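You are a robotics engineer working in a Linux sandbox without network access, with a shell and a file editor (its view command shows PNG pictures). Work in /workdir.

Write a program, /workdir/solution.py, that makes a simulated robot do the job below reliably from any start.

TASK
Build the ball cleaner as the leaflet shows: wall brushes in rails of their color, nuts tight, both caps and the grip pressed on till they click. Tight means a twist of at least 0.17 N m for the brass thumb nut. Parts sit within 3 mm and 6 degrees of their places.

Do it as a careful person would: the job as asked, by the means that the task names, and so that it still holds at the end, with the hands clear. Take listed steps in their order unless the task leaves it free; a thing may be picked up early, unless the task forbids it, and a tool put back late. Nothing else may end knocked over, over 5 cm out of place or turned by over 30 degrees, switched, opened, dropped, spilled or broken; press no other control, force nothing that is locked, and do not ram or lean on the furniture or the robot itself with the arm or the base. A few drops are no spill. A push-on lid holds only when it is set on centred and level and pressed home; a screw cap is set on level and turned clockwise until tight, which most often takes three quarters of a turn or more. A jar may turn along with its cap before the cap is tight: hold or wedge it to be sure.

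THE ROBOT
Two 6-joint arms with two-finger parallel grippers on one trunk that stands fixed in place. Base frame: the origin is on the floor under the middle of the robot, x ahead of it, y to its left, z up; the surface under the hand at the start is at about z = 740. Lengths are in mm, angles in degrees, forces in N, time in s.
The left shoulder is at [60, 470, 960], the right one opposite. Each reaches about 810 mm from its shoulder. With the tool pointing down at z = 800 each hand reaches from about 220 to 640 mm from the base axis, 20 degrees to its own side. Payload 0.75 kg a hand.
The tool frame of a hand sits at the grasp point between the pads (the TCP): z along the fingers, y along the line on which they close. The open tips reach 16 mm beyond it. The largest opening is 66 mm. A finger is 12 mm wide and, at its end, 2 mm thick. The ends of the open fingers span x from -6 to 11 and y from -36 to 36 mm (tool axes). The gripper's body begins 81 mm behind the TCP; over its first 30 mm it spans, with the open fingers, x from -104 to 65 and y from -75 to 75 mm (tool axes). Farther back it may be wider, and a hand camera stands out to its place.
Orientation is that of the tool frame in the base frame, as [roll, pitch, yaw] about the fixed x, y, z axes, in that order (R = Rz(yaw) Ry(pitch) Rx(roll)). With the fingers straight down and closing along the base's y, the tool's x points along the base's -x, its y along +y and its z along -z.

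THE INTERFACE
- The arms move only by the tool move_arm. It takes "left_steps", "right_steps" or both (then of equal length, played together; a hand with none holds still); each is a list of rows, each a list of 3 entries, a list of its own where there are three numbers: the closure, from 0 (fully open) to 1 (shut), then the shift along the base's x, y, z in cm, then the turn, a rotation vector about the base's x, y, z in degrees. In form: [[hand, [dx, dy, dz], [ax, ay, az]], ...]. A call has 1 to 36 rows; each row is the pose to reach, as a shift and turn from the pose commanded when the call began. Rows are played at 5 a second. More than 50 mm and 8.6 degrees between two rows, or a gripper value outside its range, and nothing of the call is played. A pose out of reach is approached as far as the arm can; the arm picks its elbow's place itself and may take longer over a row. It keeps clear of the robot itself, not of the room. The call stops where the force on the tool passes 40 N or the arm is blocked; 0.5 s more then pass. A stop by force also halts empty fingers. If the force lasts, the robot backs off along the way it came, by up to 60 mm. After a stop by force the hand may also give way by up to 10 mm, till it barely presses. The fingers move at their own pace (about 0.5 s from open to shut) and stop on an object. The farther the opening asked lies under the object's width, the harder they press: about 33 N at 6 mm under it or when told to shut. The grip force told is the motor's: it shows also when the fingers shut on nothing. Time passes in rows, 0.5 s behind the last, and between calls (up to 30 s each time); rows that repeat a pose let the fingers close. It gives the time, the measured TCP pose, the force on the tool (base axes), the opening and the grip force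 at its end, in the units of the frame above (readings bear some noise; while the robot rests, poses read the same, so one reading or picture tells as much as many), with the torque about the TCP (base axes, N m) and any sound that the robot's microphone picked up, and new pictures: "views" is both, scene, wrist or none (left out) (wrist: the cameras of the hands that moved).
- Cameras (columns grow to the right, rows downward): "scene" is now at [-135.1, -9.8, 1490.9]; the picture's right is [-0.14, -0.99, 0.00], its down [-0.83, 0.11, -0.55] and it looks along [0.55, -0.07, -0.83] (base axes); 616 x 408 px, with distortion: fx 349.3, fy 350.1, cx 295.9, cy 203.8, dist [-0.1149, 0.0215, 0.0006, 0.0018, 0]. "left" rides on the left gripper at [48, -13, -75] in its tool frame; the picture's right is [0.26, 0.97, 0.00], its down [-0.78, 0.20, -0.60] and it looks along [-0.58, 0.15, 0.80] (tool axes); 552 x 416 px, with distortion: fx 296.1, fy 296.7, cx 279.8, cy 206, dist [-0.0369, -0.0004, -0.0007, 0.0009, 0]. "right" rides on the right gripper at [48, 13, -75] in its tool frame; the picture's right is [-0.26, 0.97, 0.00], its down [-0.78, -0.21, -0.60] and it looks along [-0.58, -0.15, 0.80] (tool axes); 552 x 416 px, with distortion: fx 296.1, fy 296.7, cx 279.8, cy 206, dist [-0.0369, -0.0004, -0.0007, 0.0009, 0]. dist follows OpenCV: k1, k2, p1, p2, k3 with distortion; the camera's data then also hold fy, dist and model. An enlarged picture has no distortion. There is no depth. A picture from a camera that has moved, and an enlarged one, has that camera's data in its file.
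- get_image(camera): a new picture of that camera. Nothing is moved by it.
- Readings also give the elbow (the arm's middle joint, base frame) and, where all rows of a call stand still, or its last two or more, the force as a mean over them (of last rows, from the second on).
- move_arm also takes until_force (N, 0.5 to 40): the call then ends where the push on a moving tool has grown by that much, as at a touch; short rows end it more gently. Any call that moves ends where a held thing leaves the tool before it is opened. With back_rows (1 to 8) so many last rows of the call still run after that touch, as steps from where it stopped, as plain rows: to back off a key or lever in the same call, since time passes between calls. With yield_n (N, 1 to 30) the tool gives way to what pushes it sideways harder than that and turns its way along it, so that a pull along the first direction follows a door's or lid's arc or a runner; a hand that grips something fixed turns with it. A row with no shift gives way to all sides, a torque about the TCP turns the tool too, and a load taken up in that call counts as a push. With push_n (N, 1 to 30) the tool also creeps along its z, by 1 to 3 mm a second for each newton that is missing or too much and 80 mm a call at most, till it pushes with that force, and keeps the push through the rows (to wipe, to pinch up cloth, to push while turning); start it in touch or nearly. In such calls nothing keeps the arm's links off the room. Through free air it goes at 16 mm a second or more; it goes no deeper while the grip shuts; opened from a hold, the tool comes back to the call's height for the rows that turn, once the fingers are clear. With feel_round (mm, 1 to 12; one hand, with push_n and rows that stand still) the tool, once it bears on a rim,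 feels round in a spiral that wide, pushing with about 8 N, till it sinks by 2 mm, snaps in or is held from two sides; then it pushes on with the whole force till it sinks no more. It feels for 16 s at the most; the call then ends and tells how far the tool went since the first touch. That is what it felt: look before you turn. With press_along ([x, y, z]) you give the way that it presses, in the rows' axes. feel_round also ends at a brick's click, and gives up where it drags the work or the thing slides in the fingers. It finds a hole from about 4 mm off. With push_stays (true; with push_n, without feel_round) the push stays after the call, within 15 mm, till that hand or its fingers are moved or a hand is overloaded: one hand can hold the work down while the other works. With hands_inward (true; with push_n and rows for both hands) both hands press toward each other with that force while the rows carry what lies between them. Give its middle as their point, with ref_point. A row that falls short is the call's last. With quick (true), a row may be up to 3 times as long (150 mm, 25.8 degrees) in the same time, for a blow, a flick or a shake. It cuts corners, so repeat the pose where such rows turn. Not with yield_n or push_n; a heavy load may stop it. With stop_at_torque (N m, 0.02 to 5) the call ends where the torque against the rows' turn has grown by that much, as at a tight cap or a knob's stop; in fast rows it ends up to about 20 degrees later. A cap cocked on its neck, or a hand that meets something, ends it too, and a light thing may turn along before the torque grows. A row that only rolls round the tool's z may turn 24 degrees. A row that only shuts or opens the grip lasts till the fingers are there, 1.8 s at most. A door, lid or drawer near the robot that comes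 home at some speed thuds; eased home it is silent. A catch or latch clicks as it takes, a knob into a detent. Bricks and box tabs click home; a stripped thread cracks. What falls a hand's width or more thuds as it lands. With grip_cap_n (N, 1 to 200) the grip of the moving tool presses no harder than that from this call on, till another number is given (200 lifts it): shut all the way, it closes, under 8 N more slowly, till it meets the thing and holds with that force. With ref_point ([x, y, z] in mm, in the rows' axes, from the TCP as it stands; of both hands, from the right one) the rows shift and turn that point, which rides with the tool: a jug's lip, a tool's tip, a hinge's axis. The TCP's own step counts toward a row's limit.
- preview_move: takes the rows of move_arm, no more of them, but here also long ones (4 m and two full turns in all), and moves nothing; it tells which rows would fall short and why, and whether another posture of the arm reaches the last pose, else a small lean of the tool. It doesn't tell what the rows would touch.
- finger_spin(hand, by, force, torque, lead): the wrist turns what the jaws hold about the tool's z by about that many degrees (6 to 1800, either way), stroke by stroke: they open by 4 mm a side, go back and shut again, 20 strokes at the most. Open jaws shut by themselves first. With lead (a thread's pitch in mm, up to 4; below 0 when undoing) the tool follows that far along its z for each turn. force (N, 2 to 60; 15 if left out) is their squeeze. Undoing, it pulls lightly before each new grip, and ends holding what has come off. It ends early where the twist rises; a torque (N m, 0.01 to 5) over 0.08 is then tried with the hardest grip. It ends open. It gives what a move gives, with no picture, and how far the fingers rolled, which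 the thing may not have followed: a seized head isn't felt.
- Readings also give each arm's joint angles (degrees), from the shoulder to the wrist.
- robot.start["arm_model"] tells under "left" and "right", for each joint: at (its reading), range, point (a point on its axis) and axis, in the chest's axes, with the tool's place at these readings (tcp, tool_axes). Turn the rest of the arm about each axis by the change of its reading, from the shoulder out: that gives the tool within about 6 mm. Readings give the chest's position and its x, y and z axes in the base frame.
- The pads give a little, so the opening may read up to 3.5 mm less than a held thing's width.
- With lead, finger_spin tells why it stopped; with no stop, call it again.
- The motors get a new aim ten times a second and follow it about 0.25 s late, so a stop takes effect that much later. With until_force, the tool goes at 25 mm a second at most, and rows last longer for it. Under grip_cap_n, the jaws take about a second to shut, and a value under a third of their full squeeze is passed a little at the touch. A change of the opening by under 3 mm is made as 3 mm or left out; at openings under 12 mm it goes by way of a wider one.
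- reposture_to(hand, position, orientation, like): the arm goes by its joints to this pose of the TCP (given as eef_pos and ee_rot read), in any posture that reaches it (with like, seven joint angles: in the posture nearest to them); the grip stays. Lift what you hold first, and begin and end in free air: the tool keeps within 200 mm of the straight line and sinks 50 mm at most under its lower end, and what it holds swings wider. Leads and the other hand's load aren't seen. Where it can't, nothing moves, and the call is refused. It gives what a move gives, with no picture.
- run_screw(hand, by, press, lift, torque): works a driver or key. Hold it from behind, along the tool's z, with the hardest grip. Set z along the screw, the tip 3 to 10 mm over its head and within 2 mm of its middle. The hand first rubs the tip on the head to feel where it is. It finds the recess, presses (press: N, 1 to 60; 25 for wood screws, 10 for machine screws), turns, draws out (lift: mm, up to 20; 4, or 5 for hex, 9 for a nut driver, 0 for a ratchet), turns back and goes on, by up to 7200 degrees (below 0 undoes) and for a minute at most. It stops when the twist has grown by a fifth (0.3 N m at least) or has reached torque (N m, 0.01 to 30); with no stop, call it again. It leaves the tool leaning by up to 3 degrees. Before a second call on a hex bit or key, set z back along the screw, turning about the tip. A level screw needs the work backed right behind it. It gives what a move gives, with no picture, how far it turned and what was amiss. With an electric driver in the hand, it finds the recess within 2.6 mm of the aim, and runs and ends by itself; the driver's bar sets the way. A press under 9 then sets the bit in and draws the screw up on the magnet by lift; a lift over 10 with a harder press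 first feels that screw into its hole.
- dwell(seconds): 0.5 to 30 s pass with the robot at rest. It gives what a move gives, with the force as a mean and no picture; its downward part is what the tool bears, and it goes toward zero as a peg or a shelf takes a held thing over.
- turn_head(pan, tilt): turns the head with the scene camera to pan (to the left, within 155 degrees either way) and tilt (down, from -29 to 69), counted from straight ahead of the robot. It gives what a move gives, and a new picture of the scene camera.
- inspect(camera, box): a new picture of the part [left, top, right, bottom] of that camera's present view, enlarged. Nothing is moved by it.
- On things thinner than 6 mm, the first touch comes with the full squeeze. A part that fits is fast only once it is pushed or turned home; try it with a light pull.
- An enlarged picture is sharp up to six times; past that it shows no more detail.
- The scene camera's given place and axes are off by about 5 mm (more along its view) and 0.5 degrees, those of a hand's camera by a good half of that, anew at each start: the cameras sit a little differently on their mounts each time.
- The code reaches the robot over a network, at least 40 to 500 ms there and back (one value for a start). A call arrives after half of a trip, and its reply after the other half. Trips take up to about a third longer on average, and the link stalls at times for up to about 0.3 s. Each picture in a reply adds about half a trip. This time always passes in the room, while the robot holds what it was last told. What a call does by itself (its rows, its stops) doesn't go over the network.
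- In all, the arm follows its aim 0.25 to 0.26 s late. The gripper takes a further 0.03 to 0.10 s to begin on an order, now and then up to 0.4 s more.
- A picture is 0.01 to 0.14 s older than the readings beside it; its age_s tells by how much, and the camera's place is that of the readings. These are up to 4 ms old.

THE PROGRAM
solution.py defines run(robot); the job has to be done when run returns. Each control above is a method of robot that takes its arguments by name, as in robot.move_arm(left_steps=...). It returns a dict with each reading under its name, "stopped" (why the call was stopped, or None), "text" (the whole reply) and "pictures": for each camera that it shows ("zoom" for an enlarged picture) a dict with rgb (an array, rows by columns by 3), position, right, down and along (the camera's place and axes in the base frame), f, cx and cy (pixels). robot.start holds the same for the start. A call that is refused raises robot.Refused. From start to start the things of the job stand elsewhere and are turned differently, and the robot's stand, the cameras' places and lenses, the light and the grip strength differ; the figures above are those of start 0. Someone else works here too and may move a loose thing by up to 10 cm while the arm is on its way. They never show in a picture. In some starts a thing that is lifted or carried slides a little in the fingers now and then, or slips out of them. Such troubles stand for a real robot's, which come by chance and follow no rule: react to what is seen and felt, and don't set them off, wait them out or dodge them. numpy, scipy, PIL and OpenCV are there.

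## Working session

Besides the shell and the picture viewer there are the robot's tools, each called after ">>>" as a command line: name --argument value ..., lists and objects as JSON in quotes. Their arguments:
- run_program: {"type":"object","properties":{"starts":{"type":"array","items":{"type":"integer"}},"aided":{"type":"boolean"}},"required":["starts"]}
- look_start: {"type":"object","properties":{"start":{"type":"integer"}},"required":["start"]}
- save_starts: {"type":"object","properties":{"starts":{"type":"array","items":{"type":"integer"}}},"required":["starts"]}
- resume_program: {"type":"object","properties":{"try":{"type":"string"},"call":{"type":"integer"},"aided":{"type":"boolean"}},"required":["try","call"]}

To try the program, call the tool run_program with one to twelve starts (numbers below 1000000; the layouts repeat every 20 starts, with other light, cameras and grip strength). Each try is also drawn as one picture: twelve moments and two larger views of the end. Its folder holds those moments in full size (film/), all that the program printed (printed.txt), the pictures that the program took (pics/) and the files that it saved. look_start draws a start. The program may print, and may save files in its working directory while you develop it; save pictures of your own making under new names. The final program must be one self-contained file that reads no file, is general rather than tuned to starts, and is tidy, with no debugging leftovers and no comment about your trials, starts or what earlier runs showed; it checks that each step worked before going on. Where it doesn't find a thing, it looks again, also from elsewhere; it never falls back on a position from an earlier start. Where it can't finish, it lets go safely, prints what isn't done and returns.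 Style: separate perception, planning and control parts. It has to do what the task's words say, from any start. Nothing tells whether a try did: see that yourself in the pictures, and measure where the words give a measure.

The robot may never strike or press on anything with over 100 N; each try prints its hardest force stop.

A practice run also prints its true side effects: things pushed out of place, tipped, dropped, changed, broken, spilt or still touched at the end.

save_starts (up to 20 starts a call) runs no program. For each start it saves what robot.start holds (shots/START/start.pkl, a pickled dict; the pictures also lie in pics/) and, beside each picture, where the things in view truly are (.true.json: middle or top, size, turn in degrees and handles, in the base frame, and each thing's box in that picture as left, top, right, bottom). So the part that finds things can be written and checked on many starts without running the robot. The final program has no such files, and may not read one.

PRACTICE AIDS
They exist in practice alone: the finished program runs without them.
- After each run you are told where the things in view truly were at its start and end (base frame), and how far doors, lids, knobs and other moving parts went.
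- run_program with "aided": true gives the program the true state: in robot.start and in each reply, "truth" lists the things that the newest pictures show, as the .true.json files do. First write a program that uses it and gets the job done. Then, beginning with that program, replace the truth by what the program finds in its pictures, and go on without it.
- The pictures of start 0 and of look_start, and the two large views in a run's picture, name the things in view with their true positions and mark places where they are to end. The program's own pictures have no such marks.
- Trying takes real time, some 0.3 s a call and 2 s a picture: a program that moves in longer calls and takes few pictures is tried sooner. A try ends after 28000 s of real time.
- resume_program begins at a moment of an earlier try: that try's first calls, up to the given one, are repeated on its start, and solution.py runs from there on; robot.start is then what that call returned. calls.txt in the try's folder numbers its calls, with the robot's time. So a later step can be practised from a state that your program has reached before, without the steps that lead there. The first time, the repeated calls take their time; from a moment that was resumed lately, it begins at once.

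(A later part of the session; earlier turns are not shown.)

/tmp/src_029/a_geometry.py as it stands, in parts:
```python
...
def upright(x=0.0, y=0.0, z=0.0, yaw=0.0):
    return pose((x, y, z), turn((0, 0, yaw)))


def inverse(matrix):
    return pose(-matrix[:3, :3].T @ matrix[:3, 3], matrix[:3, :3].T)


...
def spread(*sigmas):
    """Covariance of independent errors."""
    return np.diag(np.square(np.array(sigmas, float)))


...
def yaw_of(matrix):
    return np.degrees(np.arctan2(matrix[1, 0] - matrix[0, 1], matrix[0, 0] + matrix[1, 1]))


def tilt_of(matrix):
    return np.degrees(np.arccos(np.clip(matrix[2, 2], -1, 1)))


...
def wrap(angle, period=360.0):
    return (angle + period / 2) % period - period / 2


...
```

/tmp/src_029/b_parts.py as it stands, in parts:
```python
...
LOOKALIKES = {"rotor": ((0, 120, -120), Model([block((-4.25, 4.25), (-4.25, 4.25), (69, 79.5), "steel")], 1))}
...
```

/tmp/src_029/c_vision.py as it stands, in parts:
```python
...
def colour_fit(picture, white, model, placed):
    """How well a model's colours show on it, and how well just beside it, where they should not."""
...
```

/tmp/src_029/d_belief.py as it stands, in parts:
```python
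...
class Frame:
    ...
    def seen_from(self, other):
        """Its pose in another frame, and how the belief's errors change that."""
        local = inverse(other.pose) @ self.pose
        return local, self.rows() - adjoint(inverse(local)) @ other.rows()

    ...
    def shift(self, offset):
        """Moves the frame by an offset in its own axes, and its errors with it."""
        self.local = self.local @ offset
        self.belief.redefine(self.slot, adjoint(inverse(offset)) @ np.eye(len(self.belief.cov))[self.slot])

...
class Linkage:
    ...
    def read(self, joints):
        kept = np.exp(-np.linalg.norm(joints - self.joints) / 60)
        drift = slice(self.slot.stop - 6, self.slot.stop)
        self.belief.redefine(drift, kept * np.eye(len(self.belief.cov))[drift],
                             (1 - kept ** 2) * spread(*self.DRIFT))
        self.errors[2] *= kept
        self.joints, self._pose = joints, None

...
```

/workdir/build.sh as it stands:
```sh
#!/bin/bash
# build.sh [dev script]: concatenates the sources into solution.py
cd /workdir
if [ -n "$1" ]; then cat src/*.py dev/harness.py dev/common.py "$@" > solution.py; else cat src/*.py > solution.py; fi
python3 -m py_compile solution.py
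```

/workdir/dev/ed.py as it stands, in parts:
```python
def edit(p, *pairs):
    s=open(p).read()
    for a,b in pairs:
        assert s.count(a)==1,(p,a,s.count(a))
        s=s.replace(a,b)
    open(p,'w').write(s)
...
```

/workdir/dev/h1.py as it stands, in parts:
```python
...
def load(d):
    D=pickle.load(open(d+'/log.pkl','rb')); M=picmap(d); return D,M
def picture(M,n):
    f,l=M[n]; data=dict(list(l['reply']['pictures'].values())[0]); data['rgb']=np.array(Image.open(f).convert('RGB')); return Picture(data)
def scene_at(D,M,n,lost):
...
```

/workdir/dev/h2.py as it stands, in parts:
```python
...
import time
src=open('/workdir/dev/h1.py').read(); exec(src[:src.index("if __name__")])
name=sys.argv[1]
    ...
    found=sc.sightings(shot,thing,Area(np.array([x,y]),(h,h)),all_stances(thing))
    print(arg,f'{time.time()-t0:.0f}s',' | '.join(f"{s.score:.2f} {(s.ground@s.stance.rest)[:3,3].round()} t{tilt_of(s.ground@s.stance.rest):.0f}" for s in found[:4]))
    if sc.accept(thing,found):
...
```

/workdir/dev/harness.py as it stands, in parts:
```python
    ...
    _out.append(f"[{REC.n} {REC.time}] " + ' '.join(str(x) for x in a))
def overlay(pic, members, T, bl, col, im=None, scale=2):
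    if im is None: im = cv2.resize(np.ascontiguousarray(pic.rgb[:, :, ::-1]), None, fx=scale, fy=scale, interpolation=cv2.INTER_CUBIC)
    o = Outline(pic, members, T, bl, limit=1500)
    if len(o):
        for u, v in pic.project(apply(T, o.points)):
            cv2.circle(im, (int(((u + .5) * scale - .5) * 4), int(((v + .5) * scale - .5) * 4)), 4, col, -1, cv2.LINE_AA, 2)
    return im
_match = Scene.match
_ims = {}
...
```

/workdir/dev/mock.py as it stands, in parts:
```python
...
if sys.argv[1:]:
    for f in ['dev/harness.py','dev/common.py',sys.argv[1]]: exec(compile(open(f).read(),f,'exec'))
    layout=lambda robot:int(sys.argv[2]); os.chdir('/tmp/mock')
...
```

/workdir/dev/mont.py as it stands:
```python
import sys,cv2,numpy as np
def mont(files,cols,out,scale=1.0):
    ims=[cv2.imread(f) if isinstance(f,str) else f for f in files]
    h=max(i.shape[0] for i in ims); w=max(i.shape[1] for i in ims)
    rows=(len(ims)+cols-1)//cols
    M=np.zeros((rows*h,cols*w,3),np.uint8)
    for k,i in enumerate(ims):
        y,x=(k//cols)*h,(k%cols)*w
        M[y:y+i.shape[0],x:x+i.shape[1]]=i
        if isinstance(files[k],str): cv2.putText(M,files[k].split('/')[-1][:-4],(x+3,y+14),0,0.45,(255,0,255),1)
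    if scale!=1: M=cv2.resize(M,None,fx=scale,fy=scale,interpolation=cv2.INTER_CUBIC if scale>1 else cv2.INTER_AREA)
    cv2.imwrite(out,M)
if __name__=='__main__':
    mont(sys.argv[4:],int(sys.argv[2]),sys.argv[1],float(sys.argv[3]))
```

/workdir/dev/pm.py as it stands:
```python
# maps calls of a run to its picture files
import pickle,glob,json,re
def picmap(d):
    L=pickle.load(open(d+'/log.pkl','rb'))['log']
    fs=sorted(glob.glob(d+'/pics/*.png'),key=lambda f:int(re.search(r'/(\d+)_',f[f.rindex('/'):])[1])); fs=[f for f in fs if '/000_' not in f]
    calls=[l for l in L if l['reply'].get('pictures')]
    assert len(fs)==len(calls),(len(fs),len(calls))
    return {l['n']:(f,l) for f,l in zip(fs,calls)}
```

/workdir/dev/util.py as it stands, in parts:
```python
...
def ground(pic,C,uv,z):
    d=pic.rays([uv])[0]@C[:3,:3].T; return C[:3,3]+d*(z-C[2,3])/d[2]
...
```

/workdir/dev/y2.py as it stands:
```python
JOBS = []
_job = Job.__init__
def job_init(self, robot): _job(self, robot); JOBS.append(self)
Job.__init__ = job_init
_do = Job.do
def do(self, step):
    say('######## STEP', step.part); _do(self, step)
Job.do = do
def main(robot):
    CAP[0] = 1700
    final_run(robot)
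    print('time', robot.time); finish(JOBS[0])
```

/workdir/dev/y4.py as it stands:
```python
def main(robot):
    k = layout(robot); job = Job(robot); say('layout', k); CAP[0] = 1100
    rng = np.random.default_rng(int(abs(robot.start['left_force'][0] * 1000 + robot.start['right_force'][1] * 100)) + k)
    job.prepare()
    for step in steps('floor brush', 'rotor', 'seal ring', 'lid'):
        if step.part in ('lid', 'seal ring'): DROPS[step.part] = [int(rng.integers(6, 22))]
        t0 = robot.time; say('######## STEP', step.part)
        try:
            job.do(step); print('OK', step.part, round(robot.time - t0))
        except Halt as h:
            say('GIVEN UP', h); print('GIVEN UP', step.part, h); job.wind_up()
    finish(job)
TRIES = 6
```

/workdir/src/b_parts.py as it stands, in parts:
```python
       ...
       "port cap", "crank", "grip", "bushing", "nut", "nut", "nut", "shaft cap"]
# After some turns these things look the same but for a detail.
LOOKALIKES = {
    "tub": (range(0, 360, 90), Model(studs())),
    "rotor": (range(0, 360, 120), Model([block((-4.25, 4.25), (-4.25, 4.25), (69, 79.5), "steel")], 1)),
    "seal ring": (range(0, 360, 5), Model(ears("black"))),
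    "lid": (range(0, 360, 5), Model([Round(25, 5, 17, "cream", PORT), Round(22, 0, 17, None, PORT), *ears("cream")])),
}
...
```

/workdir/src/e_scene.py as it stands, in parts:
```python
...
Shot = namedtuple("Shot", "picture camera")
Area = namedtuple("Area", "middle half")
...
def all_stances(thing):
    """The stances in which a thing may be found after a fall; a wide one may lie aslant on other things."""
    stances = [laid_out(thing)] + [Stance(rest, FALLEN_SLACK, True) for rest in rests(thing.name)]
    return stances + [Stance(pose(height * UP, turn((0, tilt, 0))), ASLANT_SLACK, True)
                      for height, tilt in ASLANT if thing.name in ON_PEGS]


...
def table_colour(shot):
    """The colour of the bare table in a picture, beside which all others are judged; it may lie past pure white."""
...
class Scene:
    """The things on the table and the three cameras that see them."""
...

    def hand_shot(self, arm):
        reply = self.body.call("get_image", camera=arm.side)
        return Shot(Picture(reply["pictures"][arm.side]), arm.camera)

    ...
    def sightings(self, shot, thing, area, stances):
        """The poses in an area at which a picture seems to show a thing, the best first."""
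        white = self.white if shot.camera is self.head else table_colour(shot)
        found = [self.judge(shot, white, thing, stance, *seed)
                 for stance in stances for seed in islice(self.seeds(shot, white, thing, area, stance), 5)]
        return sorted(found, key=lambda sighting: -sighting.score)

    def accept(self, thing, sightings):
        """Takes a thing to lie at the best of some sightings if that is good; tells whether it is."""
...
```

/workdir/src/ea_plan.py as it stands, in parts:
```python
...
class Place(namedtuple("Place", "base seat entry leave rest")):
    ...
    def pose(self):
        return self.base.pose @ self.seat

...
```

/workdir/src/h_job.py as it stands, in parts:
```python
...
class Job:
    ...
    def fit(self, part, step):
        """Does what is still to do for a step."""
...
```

```bash
cd /workdir && cat dev/h1.py dev/pf.py; for s in 113 116 117 118 119; do echo == $s; grep -n -i -E "STEP|Trouble|drop|hunt|accept|Stopped" runs/030_start$s/say.txt | head -30 | cut -c1-200; done
```

```text
# replays the hunts of a run offline: python3 dev/h1.py RUN_DIR [name]
import sys,glob,json,re,types
exec(''.join(open(f).read() for f in sorted(glob.glob('/workdir/src/*.py'))))
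exec(open('/workdir/dev/pm.py').read())
from PIL import Image
np.set_printoptions(precision=2,suppress=True,linewidth=170)
def load(d):
    D=pickle.load(open(d+'/log.pkl','rb')); M=picmap(d); return D,M
def picture(M,n):
    f,l=M[n]; data=dict(list(l['reply']['pictures'].values())[0]); data['rgb']=np.array(Image.open(f).convert('RGB')); return Picture(data)
def scene_at(D,M,n,lost):
    start=dict(D['start']); start['pictures']={s:dict(json.load(open(glob.glob(M[min(M)][0].rsplit('/',1)[0]+f'/000_{s}.json')[0])),rgb=np.zeros((416,552,3),np.uint8)) for s in('left','right')}
    robot=types.SimpleNamespace(start=start); job=Job(robot); sc=job.scene
    reply=[l['reply'] for l in D['log'] if l['n']<=n and 'left_eef_pos' in l['reply']][-1]
    for a in job.body.arms: a.read(reply)
    fits=[f for f in D['fits'] if f['n']<=n and f['share']>0.45]
    head=[f for f in fits if f['cam']=='scene'][-1]['campose']
    nh=max(l['n'] for l in D['log'] if l['n']<=n and l['name']=='turn_head')
    sc.overview=picture(M,nh); sc.neck.put(None,head,np.eye(6)*.01); sc.white=table_colour(Shot(sc.overview,sc.head))
    for t in sc.kit:
        if t.name==lost: continue
        for f in fits[::-1]:
            if f['name']==t.name and not any(o.parent and o.name==t.name and (np.linalg.norm((o.pose-f['world'])[:3,3])<(40 if t.name!='board' else 200)) for o in sc.kit):
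                t.put(sc.table,inverse(sc.table.pose)@f['world'],np.eye(6)); break
    return job
if __name__=='__main__':
    d=sys.argv[1]; name=sys.argv[2]; D,M=load(d)
    _cf=colour_fit; _fit=fit; info={}
    for arg in sys.argv[3:]:
        n,x,y=map(int,arg.split(','))
        job=scene_at(D,M,n,name); sc=job.scene; thing=[t for t in sc.kit if t.name==name][0]
        l=M[n][1]; cam=sc.head
        if l['name']=='get_image':
            arm=[a for a in job.body.arms if a.side==l['args']['camera']][0]; cam=arm.camera
            cp=[f for f in D['fits'] if f['n']==n][-1]['campose']; cam.local=inverse(arm.tool.pose)@cp
        shot=Shot(picture(M,n),cam)
        stances=[laid_out(thing)]+[Stance(r,FALLEN_SLACK,True) for r in rests(name)]
        white=sc.white if cam is sc.head else table_colour(shot)
        for s in sc.sightings(shot,thing,Area(np.array([x,y]),(15,15) if cam is sc.head else (110,110)),stances)[:3]:
            g=inverse(cam.pose)@s.ground; i,b=colour_fit(shot.picture,white,thing.model,g@s.stance.rest)
            f=fit(shot.picture,[(thing.model,s.stance.rest)],g,np.eye(6)*.01,sc.blockers(shot))
            print(n,f'{s.score:.2f} share {f.share:.2f} n {f.count} in {i:.2f} beside {b:.2f}',s.ground[:3,3].round(),round(yaw_of(s.ground)),round(tilt_of(s.stance.rest)))
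# python3 dev/pf.py RUN:n ... -> picture files
import sys,pickle,glob,os
exec(open('/workdir/dev/pm.py').read())
for a in sys.argv[1:]:
    d,n=a.split(':'); print(picmap('runs/'+d)[int(n)][0])
== 113
85:[39 80.7] ######## STEP floor brush
124:[65 114.8] ######## STEP rotor
156:[85 139.6] ######## STEP seal ring
173:[98 160.0] DEV DROP seal ring from [290. -45. 878.]
194:[109 165.6]   HUNT seal ring [290. -45.] False [290.1 -44.6 877.7] tilt 1 35s
197:[115 165.6]   HUNT seal ring [292   0] False [290.1 -44.6 877.7] tilt 1 39s
202:[121 165.6]   HUNT seal ring [292 390] True [176.3 626.5 840.7] tilt 67 22s
235:[139 277.1]   HUNT seal ring [176. 626.] True [183.7 576.6 809.3] tilt 66 12s
255:[147 292.6]   HUNT seal ring [184. 577.] False [183.7 576.6 809.3] tilt 66 13s
257:[151 292.6]   HUNT seal ring [292   0] False [183.7 576.6 809.3] tilt 66 37s
262:[155 292.6]   HUNT seal ring [292 390] True [177.1 464.2 823.8] tilt 66 22s
284:[163 367.8]   HUNT seal ring [177. 464.] True [174.3 579.2 831.3] tilt 66 15s
306:[171 385.6]   HUNT seal ring [174. 579.] True [182.1 574.3 813.4] tilt 66 13s
310:[171 385.6] ######## STEP lid
327:[184 418.5] DEV DROP lid from [291. -44. 877.]
348:[195 424.1]   HUNT lid [291. -44.] True [ 356.6 -160.3  783. ] tilt 32 40s
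== 116
81:[38 94.8] ######## STEP floor brush
126:[68 147.1] ######## STEP rotor
164:[92 187.8] ######## STEP seal ring
185:[108 218.6] DEV DROP seal ring from [291. -40. 886.]
206:[119 225.1]   HUNT seal ring [291. -40.] False [290.7 -39.7 885.7] tilt 0 38s
209:[125 225.1]   HUNT seal ring [292   0] False [290.7 -39.7 885.7] tilt 0 36s
214:[131 225.1]   HUNT seal ring [292 390] True [189.2 573.7 809.8] tilt 66 23s
236:[139 339.4]   HUNT seal ring [189. 574.] True [177.8 575.7 835.8] tilt 66 16s
256:[147 363.0]   HUNT seal ring [178. 576.] False [177.8 575.7 835.8] tilt 66 17s
258:[151 363.0]   HUNT seal ring [292   0] False [177.8 575.7 835.8] tilt 66 37s
263:[155 363.0]   HUNT seal ring [292 390] True [193.  436.  800.4] tilt 66 25s
283:[163 455.0]   HUNT seal ring [193. 436.] False [193.  436.  800.4] tilt 66 14s
287:[167 455.0]   HUNT seal ring [292   0] True [189.5 -34.5 817.1] tilt 66 33s
321:[185 535.6]   HUNT seal ring [189. -34.] True [ 186.4 -146.2  828.5] tilt 65 23s
332:[192 576.4] MISHAP a move was stopped: out of reach
333:[192 576.4] HALT a move was stopped: out of reach
334:[192 576.4] GIVEN UP a move was stopped: out of reach
336:[193 581.0] ######## STEP lid
351:[204 602.2] DEV DROP lid from [287. -41. 876.]
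372:[215 608.9]   HUNT lid [287. -41.] True [ 361.5 -145.8  783.5] tilt 34 35s
== 117
80:[37 91.1] ######## STEP floor brush
119:[63 135.0] ######## STEP rotor
152:[84 169.8] ######## STEP seal ring
169:[96 191.7] DEV DROP seal ring from [576. 235. 898.]
192:[105 196.6]   HUNT seal ring [576. 235.] True [600.6 327.4 745.6] tilt 0 27s
227:[122 247.4]   HUNT seal ring [599. 327.] True [602.  328.2 743.9] tilt 0 29s
250:[130 283.4]   HUNT seal ring [602. 328.] True [602.  328.1 744. ] tilt 0 26s
273:[138 316.8]   HUNT seal ring [602. 328.] True [600.7 327.6 745.5] tilt 0 25s
306:[153 363.1]   HUNT seal ring [599. 327.] True [598.6 326.7 747.8] tilt 0 27s
346:[178 435.3] ######## STEP lid
363:[190 457.6] DEV DROP lid from [ 543. -236.  893.]
384:[199 462.8]   HUNT lid [ 543. -236.] True [ 591.5 -323.7  757.1] tilt 7 41s
== 118
81:[35 90.5] ######## STEP floor brush
118:[59 131.5] ######## STEP rotor
158:[85 172.3] ######## STEP seal ring
176:[98 196.3] DEV DROP seal ring from [462.  61. 897.]
199:[107 201.8]   HUNT seal ring [462.  61.] True [508.7 127.1 773. ] tilt 28 38s
222:[115 246.8]   HUNT seal ring [509. 127.] True [509.7 127.2 771.7] tilt 28 35s
245:[123 288.5]   HUNT seal ring [510. 127.] True [510.  127.4 771.4] tilt 28 30s
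268:[131 325.6]   HUNT seal ring [510. 127.] True [510.3 127.5 771.3] tilt 28 31s
291:[139 363.6]   HUNT seal ring [510. 128.] True [510.6 127.4 770.9] tilt 28 35s
296:[139 363.6] ######## STEP lid
315:[153 426.5] DEV DROP lid from [ 496. -165.  901.]
337:[162 431.8]   HUNT lid [ 496. -165.] True [ 565.3 -246.3  765.5] tilt 1 42s
== 119
81:[38 78.7] ######## STEP floor brush
121:[65 112.6] ######## STEP rotor
161:[91 143.7] ######## STEP seal ring
178:[104 164.0] DEV DROP seal ring from [298. -47. 878.]
199:[115 169.8]   HUNT seal ring [298. -47.] False [297.9 -47.1 878.2] tilt 0 35s
202:[121 169.8]   HUNT seal ring [292   0] False [297.9 -47.1 878.2] tilt 0 40s
205:[127 169.8]   HUNT seal ring [292 390] False [297.9 -47.1 878.2] tilt 0 20s
209:[133 169.8]   HUNT seal ring [ 292 -390] True [ 187.1 -583.7  798.7] tilt 66 22s
229:[141 289.9]   HUNT seal ring [ 187. -584.] False [ 187.1 -583.7  798.7] tilt 66 14s
231:[145 289.9]   HUNT seal ring [292   0] False [ 187.1 -583.7  798.7] tilt 66 35s
234:[149 289.9]   HUNT seal ring [292 390] False [ 187.1 -583.7  798.7] tilt 66 21s
238:[153 289.9]   HUNT seal ring [ 292 -390] True [ 177.8 -518.3  820.4] tilt 66 25s
260:[161 387.7]   HUNT seal ring [ 178. -518.] True [ 178.  -573.6  821.5] tilt 66 14s
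282:[169 404.1]   HUNT seal ring [ 178. -574.] True [ 187.8 -568.6  800.7] tilt 66 17s
318:[190 439.1]   HUNT seal ring [ 187. -568.] True [ 181.  -577.7  816.8] tilt 66 15s
322:[190 439.1] ######## STEP lid
339:[202 470.9] DEV DROP lid from [394. -90. 893.]
363:[211 475.9]   HUNT lid [394. -90.] True [ 469.9 -142.1  765.2] tilt 13 37s
```

```bash
cd /workdir && for s in 113 116 117 118 119; do echo == $s; grep -n -A14 "DEV DROP seal" runs/030_start$s/say.txt | grep -E "SURVEY|SIGHT" | cut -c1-80;  grep -m3 -A2 "HUNT seal" runs/030_start$s/say.txt | grep TRUE | head -1| cut -c1-220; python3 - <<EOF
import pickle
D=pickle.load(open('runs/030_start$s/log.pkl','rb'))
n0={113:98,116:108,117:96,118:98,119:104}[$s]
print([(l['n'],l['name'][:4]) for l in D['log'] if n0<l['n']<n0+12])
EOF
done
```

```text
== 113
[109 165.6]     TRUE {'name': 'seal ring', 'centre': [347.0, -18.0, 804.0], 'size': [188.0, 178.0, 5.0], 'yaw': -82.0, 'tilt': 39, 'foot_top_z': [727.0, 880.0]}
[(99, 'move'), (100, 'turn'), (101, 'insp'), (102, 'insp'), (103, 'insp'), (104, 'insp'), (105, 'insp'), (106, 'insp'), (107, 'insp'), (108, 'insp'), (109, 'insp')]
== 116
[119 225.1]     TRUE {'name': 'seal ring', 'centre': [365.0, 10.0, 788.0], 'size': [188.0, 178.0, 5.0], 'yaw': -93.0, 'tilt': 40, 'foot_top_z': [703.0, 874.0]}
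[(109, 'move'), (110, 'turn'), (111, 'insp'), (112, 'insp'), (113, 'insp'), (114, 'insp'), (115, 'insp'), (116, 'insp'), (117, 'insp'), (118, 'insp'), (119, 'insp')]
== 117
[105 196.6]     TRUE {'name': 'seal ring', 'centre': [603.0, 333.0, 751.0], 'size': [188.0, 178.0, 5.0], 'yaw': -89.0, 'tilt': 0, 'foot_top_z': [749.0, 754.0]}
[(97, 'move'), (98, 'turn'), (99, 'insp'), (100, 'insp'), (101, 'insp'), (102, 'insp'), (103, 'insp'), (104, 'insp'), (105, 'insp'), (106, 'move'), (107, 'get_')]
== 118
[107 201.8]     TRUE {'name': 'seal ring', 'centre': [512.0, 124.0, 776.0], 'size': [188.0, 178.0, 5.0], 'yaw': -104.0, 'tilt': 28, 'foot_top_z': [713.0, 839.0]}
[(99, 'move'), (100, 'turn'), (101, 'insp'), (102, 'insp'), (103, 'insp'), (104, 'insp'), (105, 'insp'), (106, 'insp'), (107, 'insp'), (108, 'turn'), (109, 'insp')]
== 119
[115 169.8]     TRUE {'name': 'seal ring', 'centre': [359.0, -21.0, 804.0], 'size': [188.0, 178.0, 5.0], 'yaw': -82.0, 'tilt': 37, 'foot_top_z': [732.0, 876.0]}
[(105, 'move'), (106, 'turn'), (107, 'insp'), (108, 'insp'), (109, 'insp'), (110, 'insp'), (111, 'insp'), (112, 'insp'), (113, 'insp'), (114, 'insp'), (115, 'insp')]
```

```bash
cd /workdir && cat > dev/h3.py <<'EOF'
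# realign diagnostics: python3 dev/h3.py NAME RUN:n:x:y:half ...
import time
src=open('/workdir/dev/h1.py').read(); exec(src[:src.index("if __name__")])
src=open('dev/harness.py').read(); exec(src[src.index('def overlay'):src.index('_match =')])
name=sys.argv[1]
_re=Scene.realign
def realign(self,shot,thing):
    turns, detail = LOOKALIKES[thing.name]
    placed, blockers = thing.seen_from(shot.camera)[0], self.blockers(shot, [thing])
    cov = spread(0.5, 0.5, 0.5, 0.3, 0.3, 1.5)
    R=[]
    for yaw in turns:
        f=fit(shot.picture, [(detail, np.eye(4))], placed @ upright(yaw=yaw), cov, blockers + [(thing.model, placed @ upright(yaw=yaw))])
        R.append((f.share,f.count,wrap(yaw+yaw_of(thing.pose)),yaw_of(shot.camera.pose@f.pose),colour_fit(shot.picture,self.white,detail,f.pose)[0]))
    print('   before',thing.pose[:3,3].round(),round(yaw_of(thing.pose)),round(tilt_of(thing.pose)),' | '.join(f'{s:.2f} n{n} y{y:.0f}>{z:.0f} c{c:.2f}' for s,n,y,z,c in sorted(R,reverse=True)[:6]))
    r=_re(self,shot,thing); print('   chosen',r,round(yaw_of(thing.pose))); return r
Scene.realign=realign
for k,arg in enumerate(sys.argv[2:]):
    d,n,x,y,h=arg.split(':'); n,x,y,h=int(n),int(x),int(y),int(h); D,M=load('runs/'+d)
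    job=scene_at(D,M,n,name); sc=job.scene; thing=[t for t in sc.kit if t.name==name][0]
    for t in sc.things:
        if t.name in ('floor brush','rotor','lid') and np.linalg.norm((t.pose-sc.tub.pose)[:2,3])<30: t.parent=sc.tub; t.local=inverse(sc.tub.pose)@sc.table.pose@t.local
    shot=Shot(picture(M,n),sc.head); t0=time.time(); sc.good_score=0.84
    found=sc.sightings(shot,thing,Area(np.array([x,y]),(h,h)),all_stances(thing))
    print(arg,f'{time.time()-t0:.0f}s',' | '.join(f"{s.score:.2f} {(s.ground@s.stance.rest)[:3,3].round()} t{tilt_of(s.ground@s.stance.rest):.0f}" for s in found[:4]))
    im=cv2.resize(np.ascontiguousarray(shot.picture.rgb[:,:,::-1]),None,fx=2,fy=2)
    if sc.accept(thing,found):
        print('  ->',thing.pose[:3,3].round(1),round(yaw_of(thing.pose)),round(tilt_of(thing.pose)),f'{time.time()-t0:.0f}s')
        im=overlay(shot.picture,[(thing.model,np.eye(4))],thing.seen_from(sc.head)[0],sc.blockers(shot,[thing]),(0,255,255))
    cv2.imwrite(f'/tmp/h3_{d}.png',im)
EOF
(python3 dev/h3.py "seal ring" 030_start119:110:298:-47:130 030_start117:102:576:235:130 &  python3 dev/h3.py "seal ring" 030_start113:104:290:-45:130 030_start118:104:462:61:130; wait); python3 dev/mont.py /tmp/m.png 2 0.6 /tmp/h3_030_start119.png /tmp/h3_030_start117.png /tmp/h3_030_start113.png /tmp/h3_030_start118.png
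```

```text
030_start119:110:298:-47:130 15s 1.20 [349. -23. 806.] t37 | -0.30 [300. -44. 813.] t0 | -0.31 [299. -44. 814.] t0 | -0.34 [300. -44. 813.] t0
   before [349. -23. 806.] 5 37 0.68 n113 y110>114 c0.65 | 0.67 n143 y5>5 c0.88 | 0.66 n133 y0>5 c0.88 | 0.66 n134 y-5>5 c0.88 | 0.65 n133 y15>5 c0.89 | 0.65 n132 y10>5 c0.88
   chosen 105 110
  -> [349.2 -22.8 805.3] 110 37 20s
030_start117:102:576:235:130 9s 1.30 [601. 327. 745.] t0 | 1.30 [601. 327. 745.] t0 | 1.30 [601. 327. 745.] t0 | 1.29 [600. 327. 746.] t0
   before [601. 327. 745.] 1 0 0.57 n163 y11>1 c0.98 | 0.55 n147 y6>1 c0.97 | 0.55 n170 y1>1 c0.97 | 0.53 n144 y-4>1 c0.97 | 0.48 n148 y-104>-109 c0.70 | 0.47 n170 y-109>-109 c0.71
   chosen 10 11
  -> [602.  328.2 748.3] 10 0 15s
030_start113:104:290:-45:130 21s 1.16 [338. -22. 806.] t39 | -0.32 [292. -43. 813.] t0 | -0.33 [292. -43. 813.] t0 | -0.39 [292. -43. 812.] t0
   before [338. -22. 806.] 3 39 0.63 n139 y3>3 c0.84 | 0.62 n131 y-7>3 c0.83 | 0.62 n129 y13>4 c0.83 | 0.62 n131 y-2>3 c0.83 | 0.62 n128 y8>3 c0.83 | 0.59 n116 y-107>-106 c0.71
   chosen 0 3
  -> [338.  -21.8 805.8] 3 39 27s
030_start118:104:462:61:130 9s 1.21 [508. 127. 773.] t28 | 1.21 [508. 127. 774.] t28 | 1.04 [510. 127. 771.] t28 | 1.02 [510. 127. 771.] t28
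   before [508. 127. 773.] -11 28 0.55 n165 y-11>-11 c0.99 | 0.54 n146 y-6>-11 c0.99 | 0.53 n146 y-16>-11 c0.99 | 0.52 n123 y94>99 c0.69 | 0.51 n159 y-121>-120 c0.72 | 0.50 n147 y-116>-120 c0.72
   chosen 0 -11
  -> [508.3 126.8 773.2] -11 28 15s
```

```bash
cd /workdir && cat > /tmp/e.py <<'EOF'
exec(open('dev/ed.py').read())
edit('src/e_scene.py',
('''        cov = spread(0.5, 0.5, 0.5, 0.3, 0.3, 1.5)
        best = max(turns, key=lambda yaw: fit(shot.picture, [(detail, np.eye(4))], placed @ upright(yaw=yaw), cov,
                                              blockers + [(thing.model, placed @ upright(yaw=yaw))]).share)
        thing.shift(upright(yaw=best))
        return best
''','''        white, cov = self.white_of(shot), spread(0.5, 0.5, 0.5, 0.3, 0.3, 1.5)
        fits = [fit(shot.picture, [(detail, np.eye(4))], guess, cov, blockers + [(thing.model, guess)])
                for guess in (placed @ upright(yaw=yaw) for yaw in range(0, 360, period))]
        best = max(fits, key=lambda found: found.share + 0.4 * colour_fit(shot.picture, white, detail, found.pose)[0])
        mistake = period * round(yaw_of(inverse(placed) @ best.pose) / period)
        thing.shift(upright(yaw=mistake))
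        return mistake
'''),
("turns, detail = LOOKALIKES[thing.name]","period, detail = LOOKALIKES[thing.name]"),
('''        white = self.white if shot.camera is self.head else table_colour(shot)
''','''        white = self.white_of(shot)
'''),
('''    def hand_shot(self, arm):
''','''    def white_of(self, shot):
        return self.white if shot.camera is self.head else table_colour(shot)

    def hand_shot(self, arm):
'''))
edit('src/b_parts.py',
("# After some turns these things look the same but for a detail.","# When turned in steps of some size, these things look the same but for a detail."),
('(range(0, 360, 90), Model','(90, Model'),('(range(0, 360, 120), Model','(120, Model'),
('"seal ring": (range(0, 360, 5), Model','"seal ring": (4, Model'),('"lid": (range(0, 360, 5), Model','"lid": (4, Model'))
EOF
python3 /tmp/e.py && sed -i 's/turns, detail = LOOKALIKES\[thing.name\]/period, detail = LOOKALIKES[thing.name]; turns=range(0,360,period)/' dev/h3.py && (python3 dev/h2.py "seal ring" 030_start119:110:298:-47:130 030_start117:102:576:235:130 030_start113:104:290:-45:130 &  python3 dev/s10.py 030_start112:0 030_start113:0 030_start114:0 030_start115:0; wait)
```

```text
030_start112:0 [155. 153. 143.] 29s missing [] worst ['nut 13mm 0d', 'blue wall brush 12mm 2d'] low floor bru 1.04, crank 1.19, seal ring 1.19, tub 1.19
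030_start113:0 [241. 240. 241.] 29s missing [] worst ['rotor 8mm 0d', 'blue wall brush 6mm 3d'] low floor bru 1.14, crank 1.15, board 1.18, red wall  1.19
030_start119:110:298:-47:130 17s 1.20 [349. -23. 806.] t37 | -0.30 [300. -44. 813.] t0 | -0.31 [299. -44. 814.] t0 | -0.34 [300. -44. 813.] t0
  -> [348.8 -22.9 806. ] 5 37 20s
  pick left [ 0. 75.  0.] 0 lean 0 direct True 21s
030_start117:102:576:235:130 10s 1.30 [601. 327. 745.] t0 | 1.30 [601. 327. 745.] t0 | 1.30 [601. 327. 745.] t0 | 1.29 [600. 327. 746.] t0
  -> [601.6 327.9 748.4] 1 0 13s
  pick left [ 0. 75.  4.] 0 lean 0 direct True 14s
030_start113:104:290:-45:130 24s 1.16 [338. -22. 806.] t39 | -0.32 [292. -43. 813.] t0 | -0.33 [292. -43. 813.] t0 | -0.39 [292. -43. 812.] t0
  -> [338.  -21.8 805.8] 3 39 28s
  pick left [ 0. 75.  0.] 0 lean 0 direct True 28s
030_start114:0 [229. 221. 205.] 28s missing [] worst ['seal ring 5mm 0d', 'blue wall brush 2mm 2d'] low floor bru 1.06, red wall  1.12, blue wall 1.17, seal ring 1.21
030_start115:0 [209. 211. 206.] 27s missing [] worst ['bushing 4mm 0d', 'blue wall brush 3mm 2d'] low floor bru 1.12, crank 1.21, red wall  1.22, seal ring 1.23
```

```bash
cd /workdir && ./build.sh dev/y2.py && (timeout 500 python3 dev/mock.py dev/y2.py 0 2>&1 | tail -5); ./build.sh dev/y4.py
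```

```text
The ball cleaner is built.
time 825.6999999999996
robot time 826 cpu 9
```

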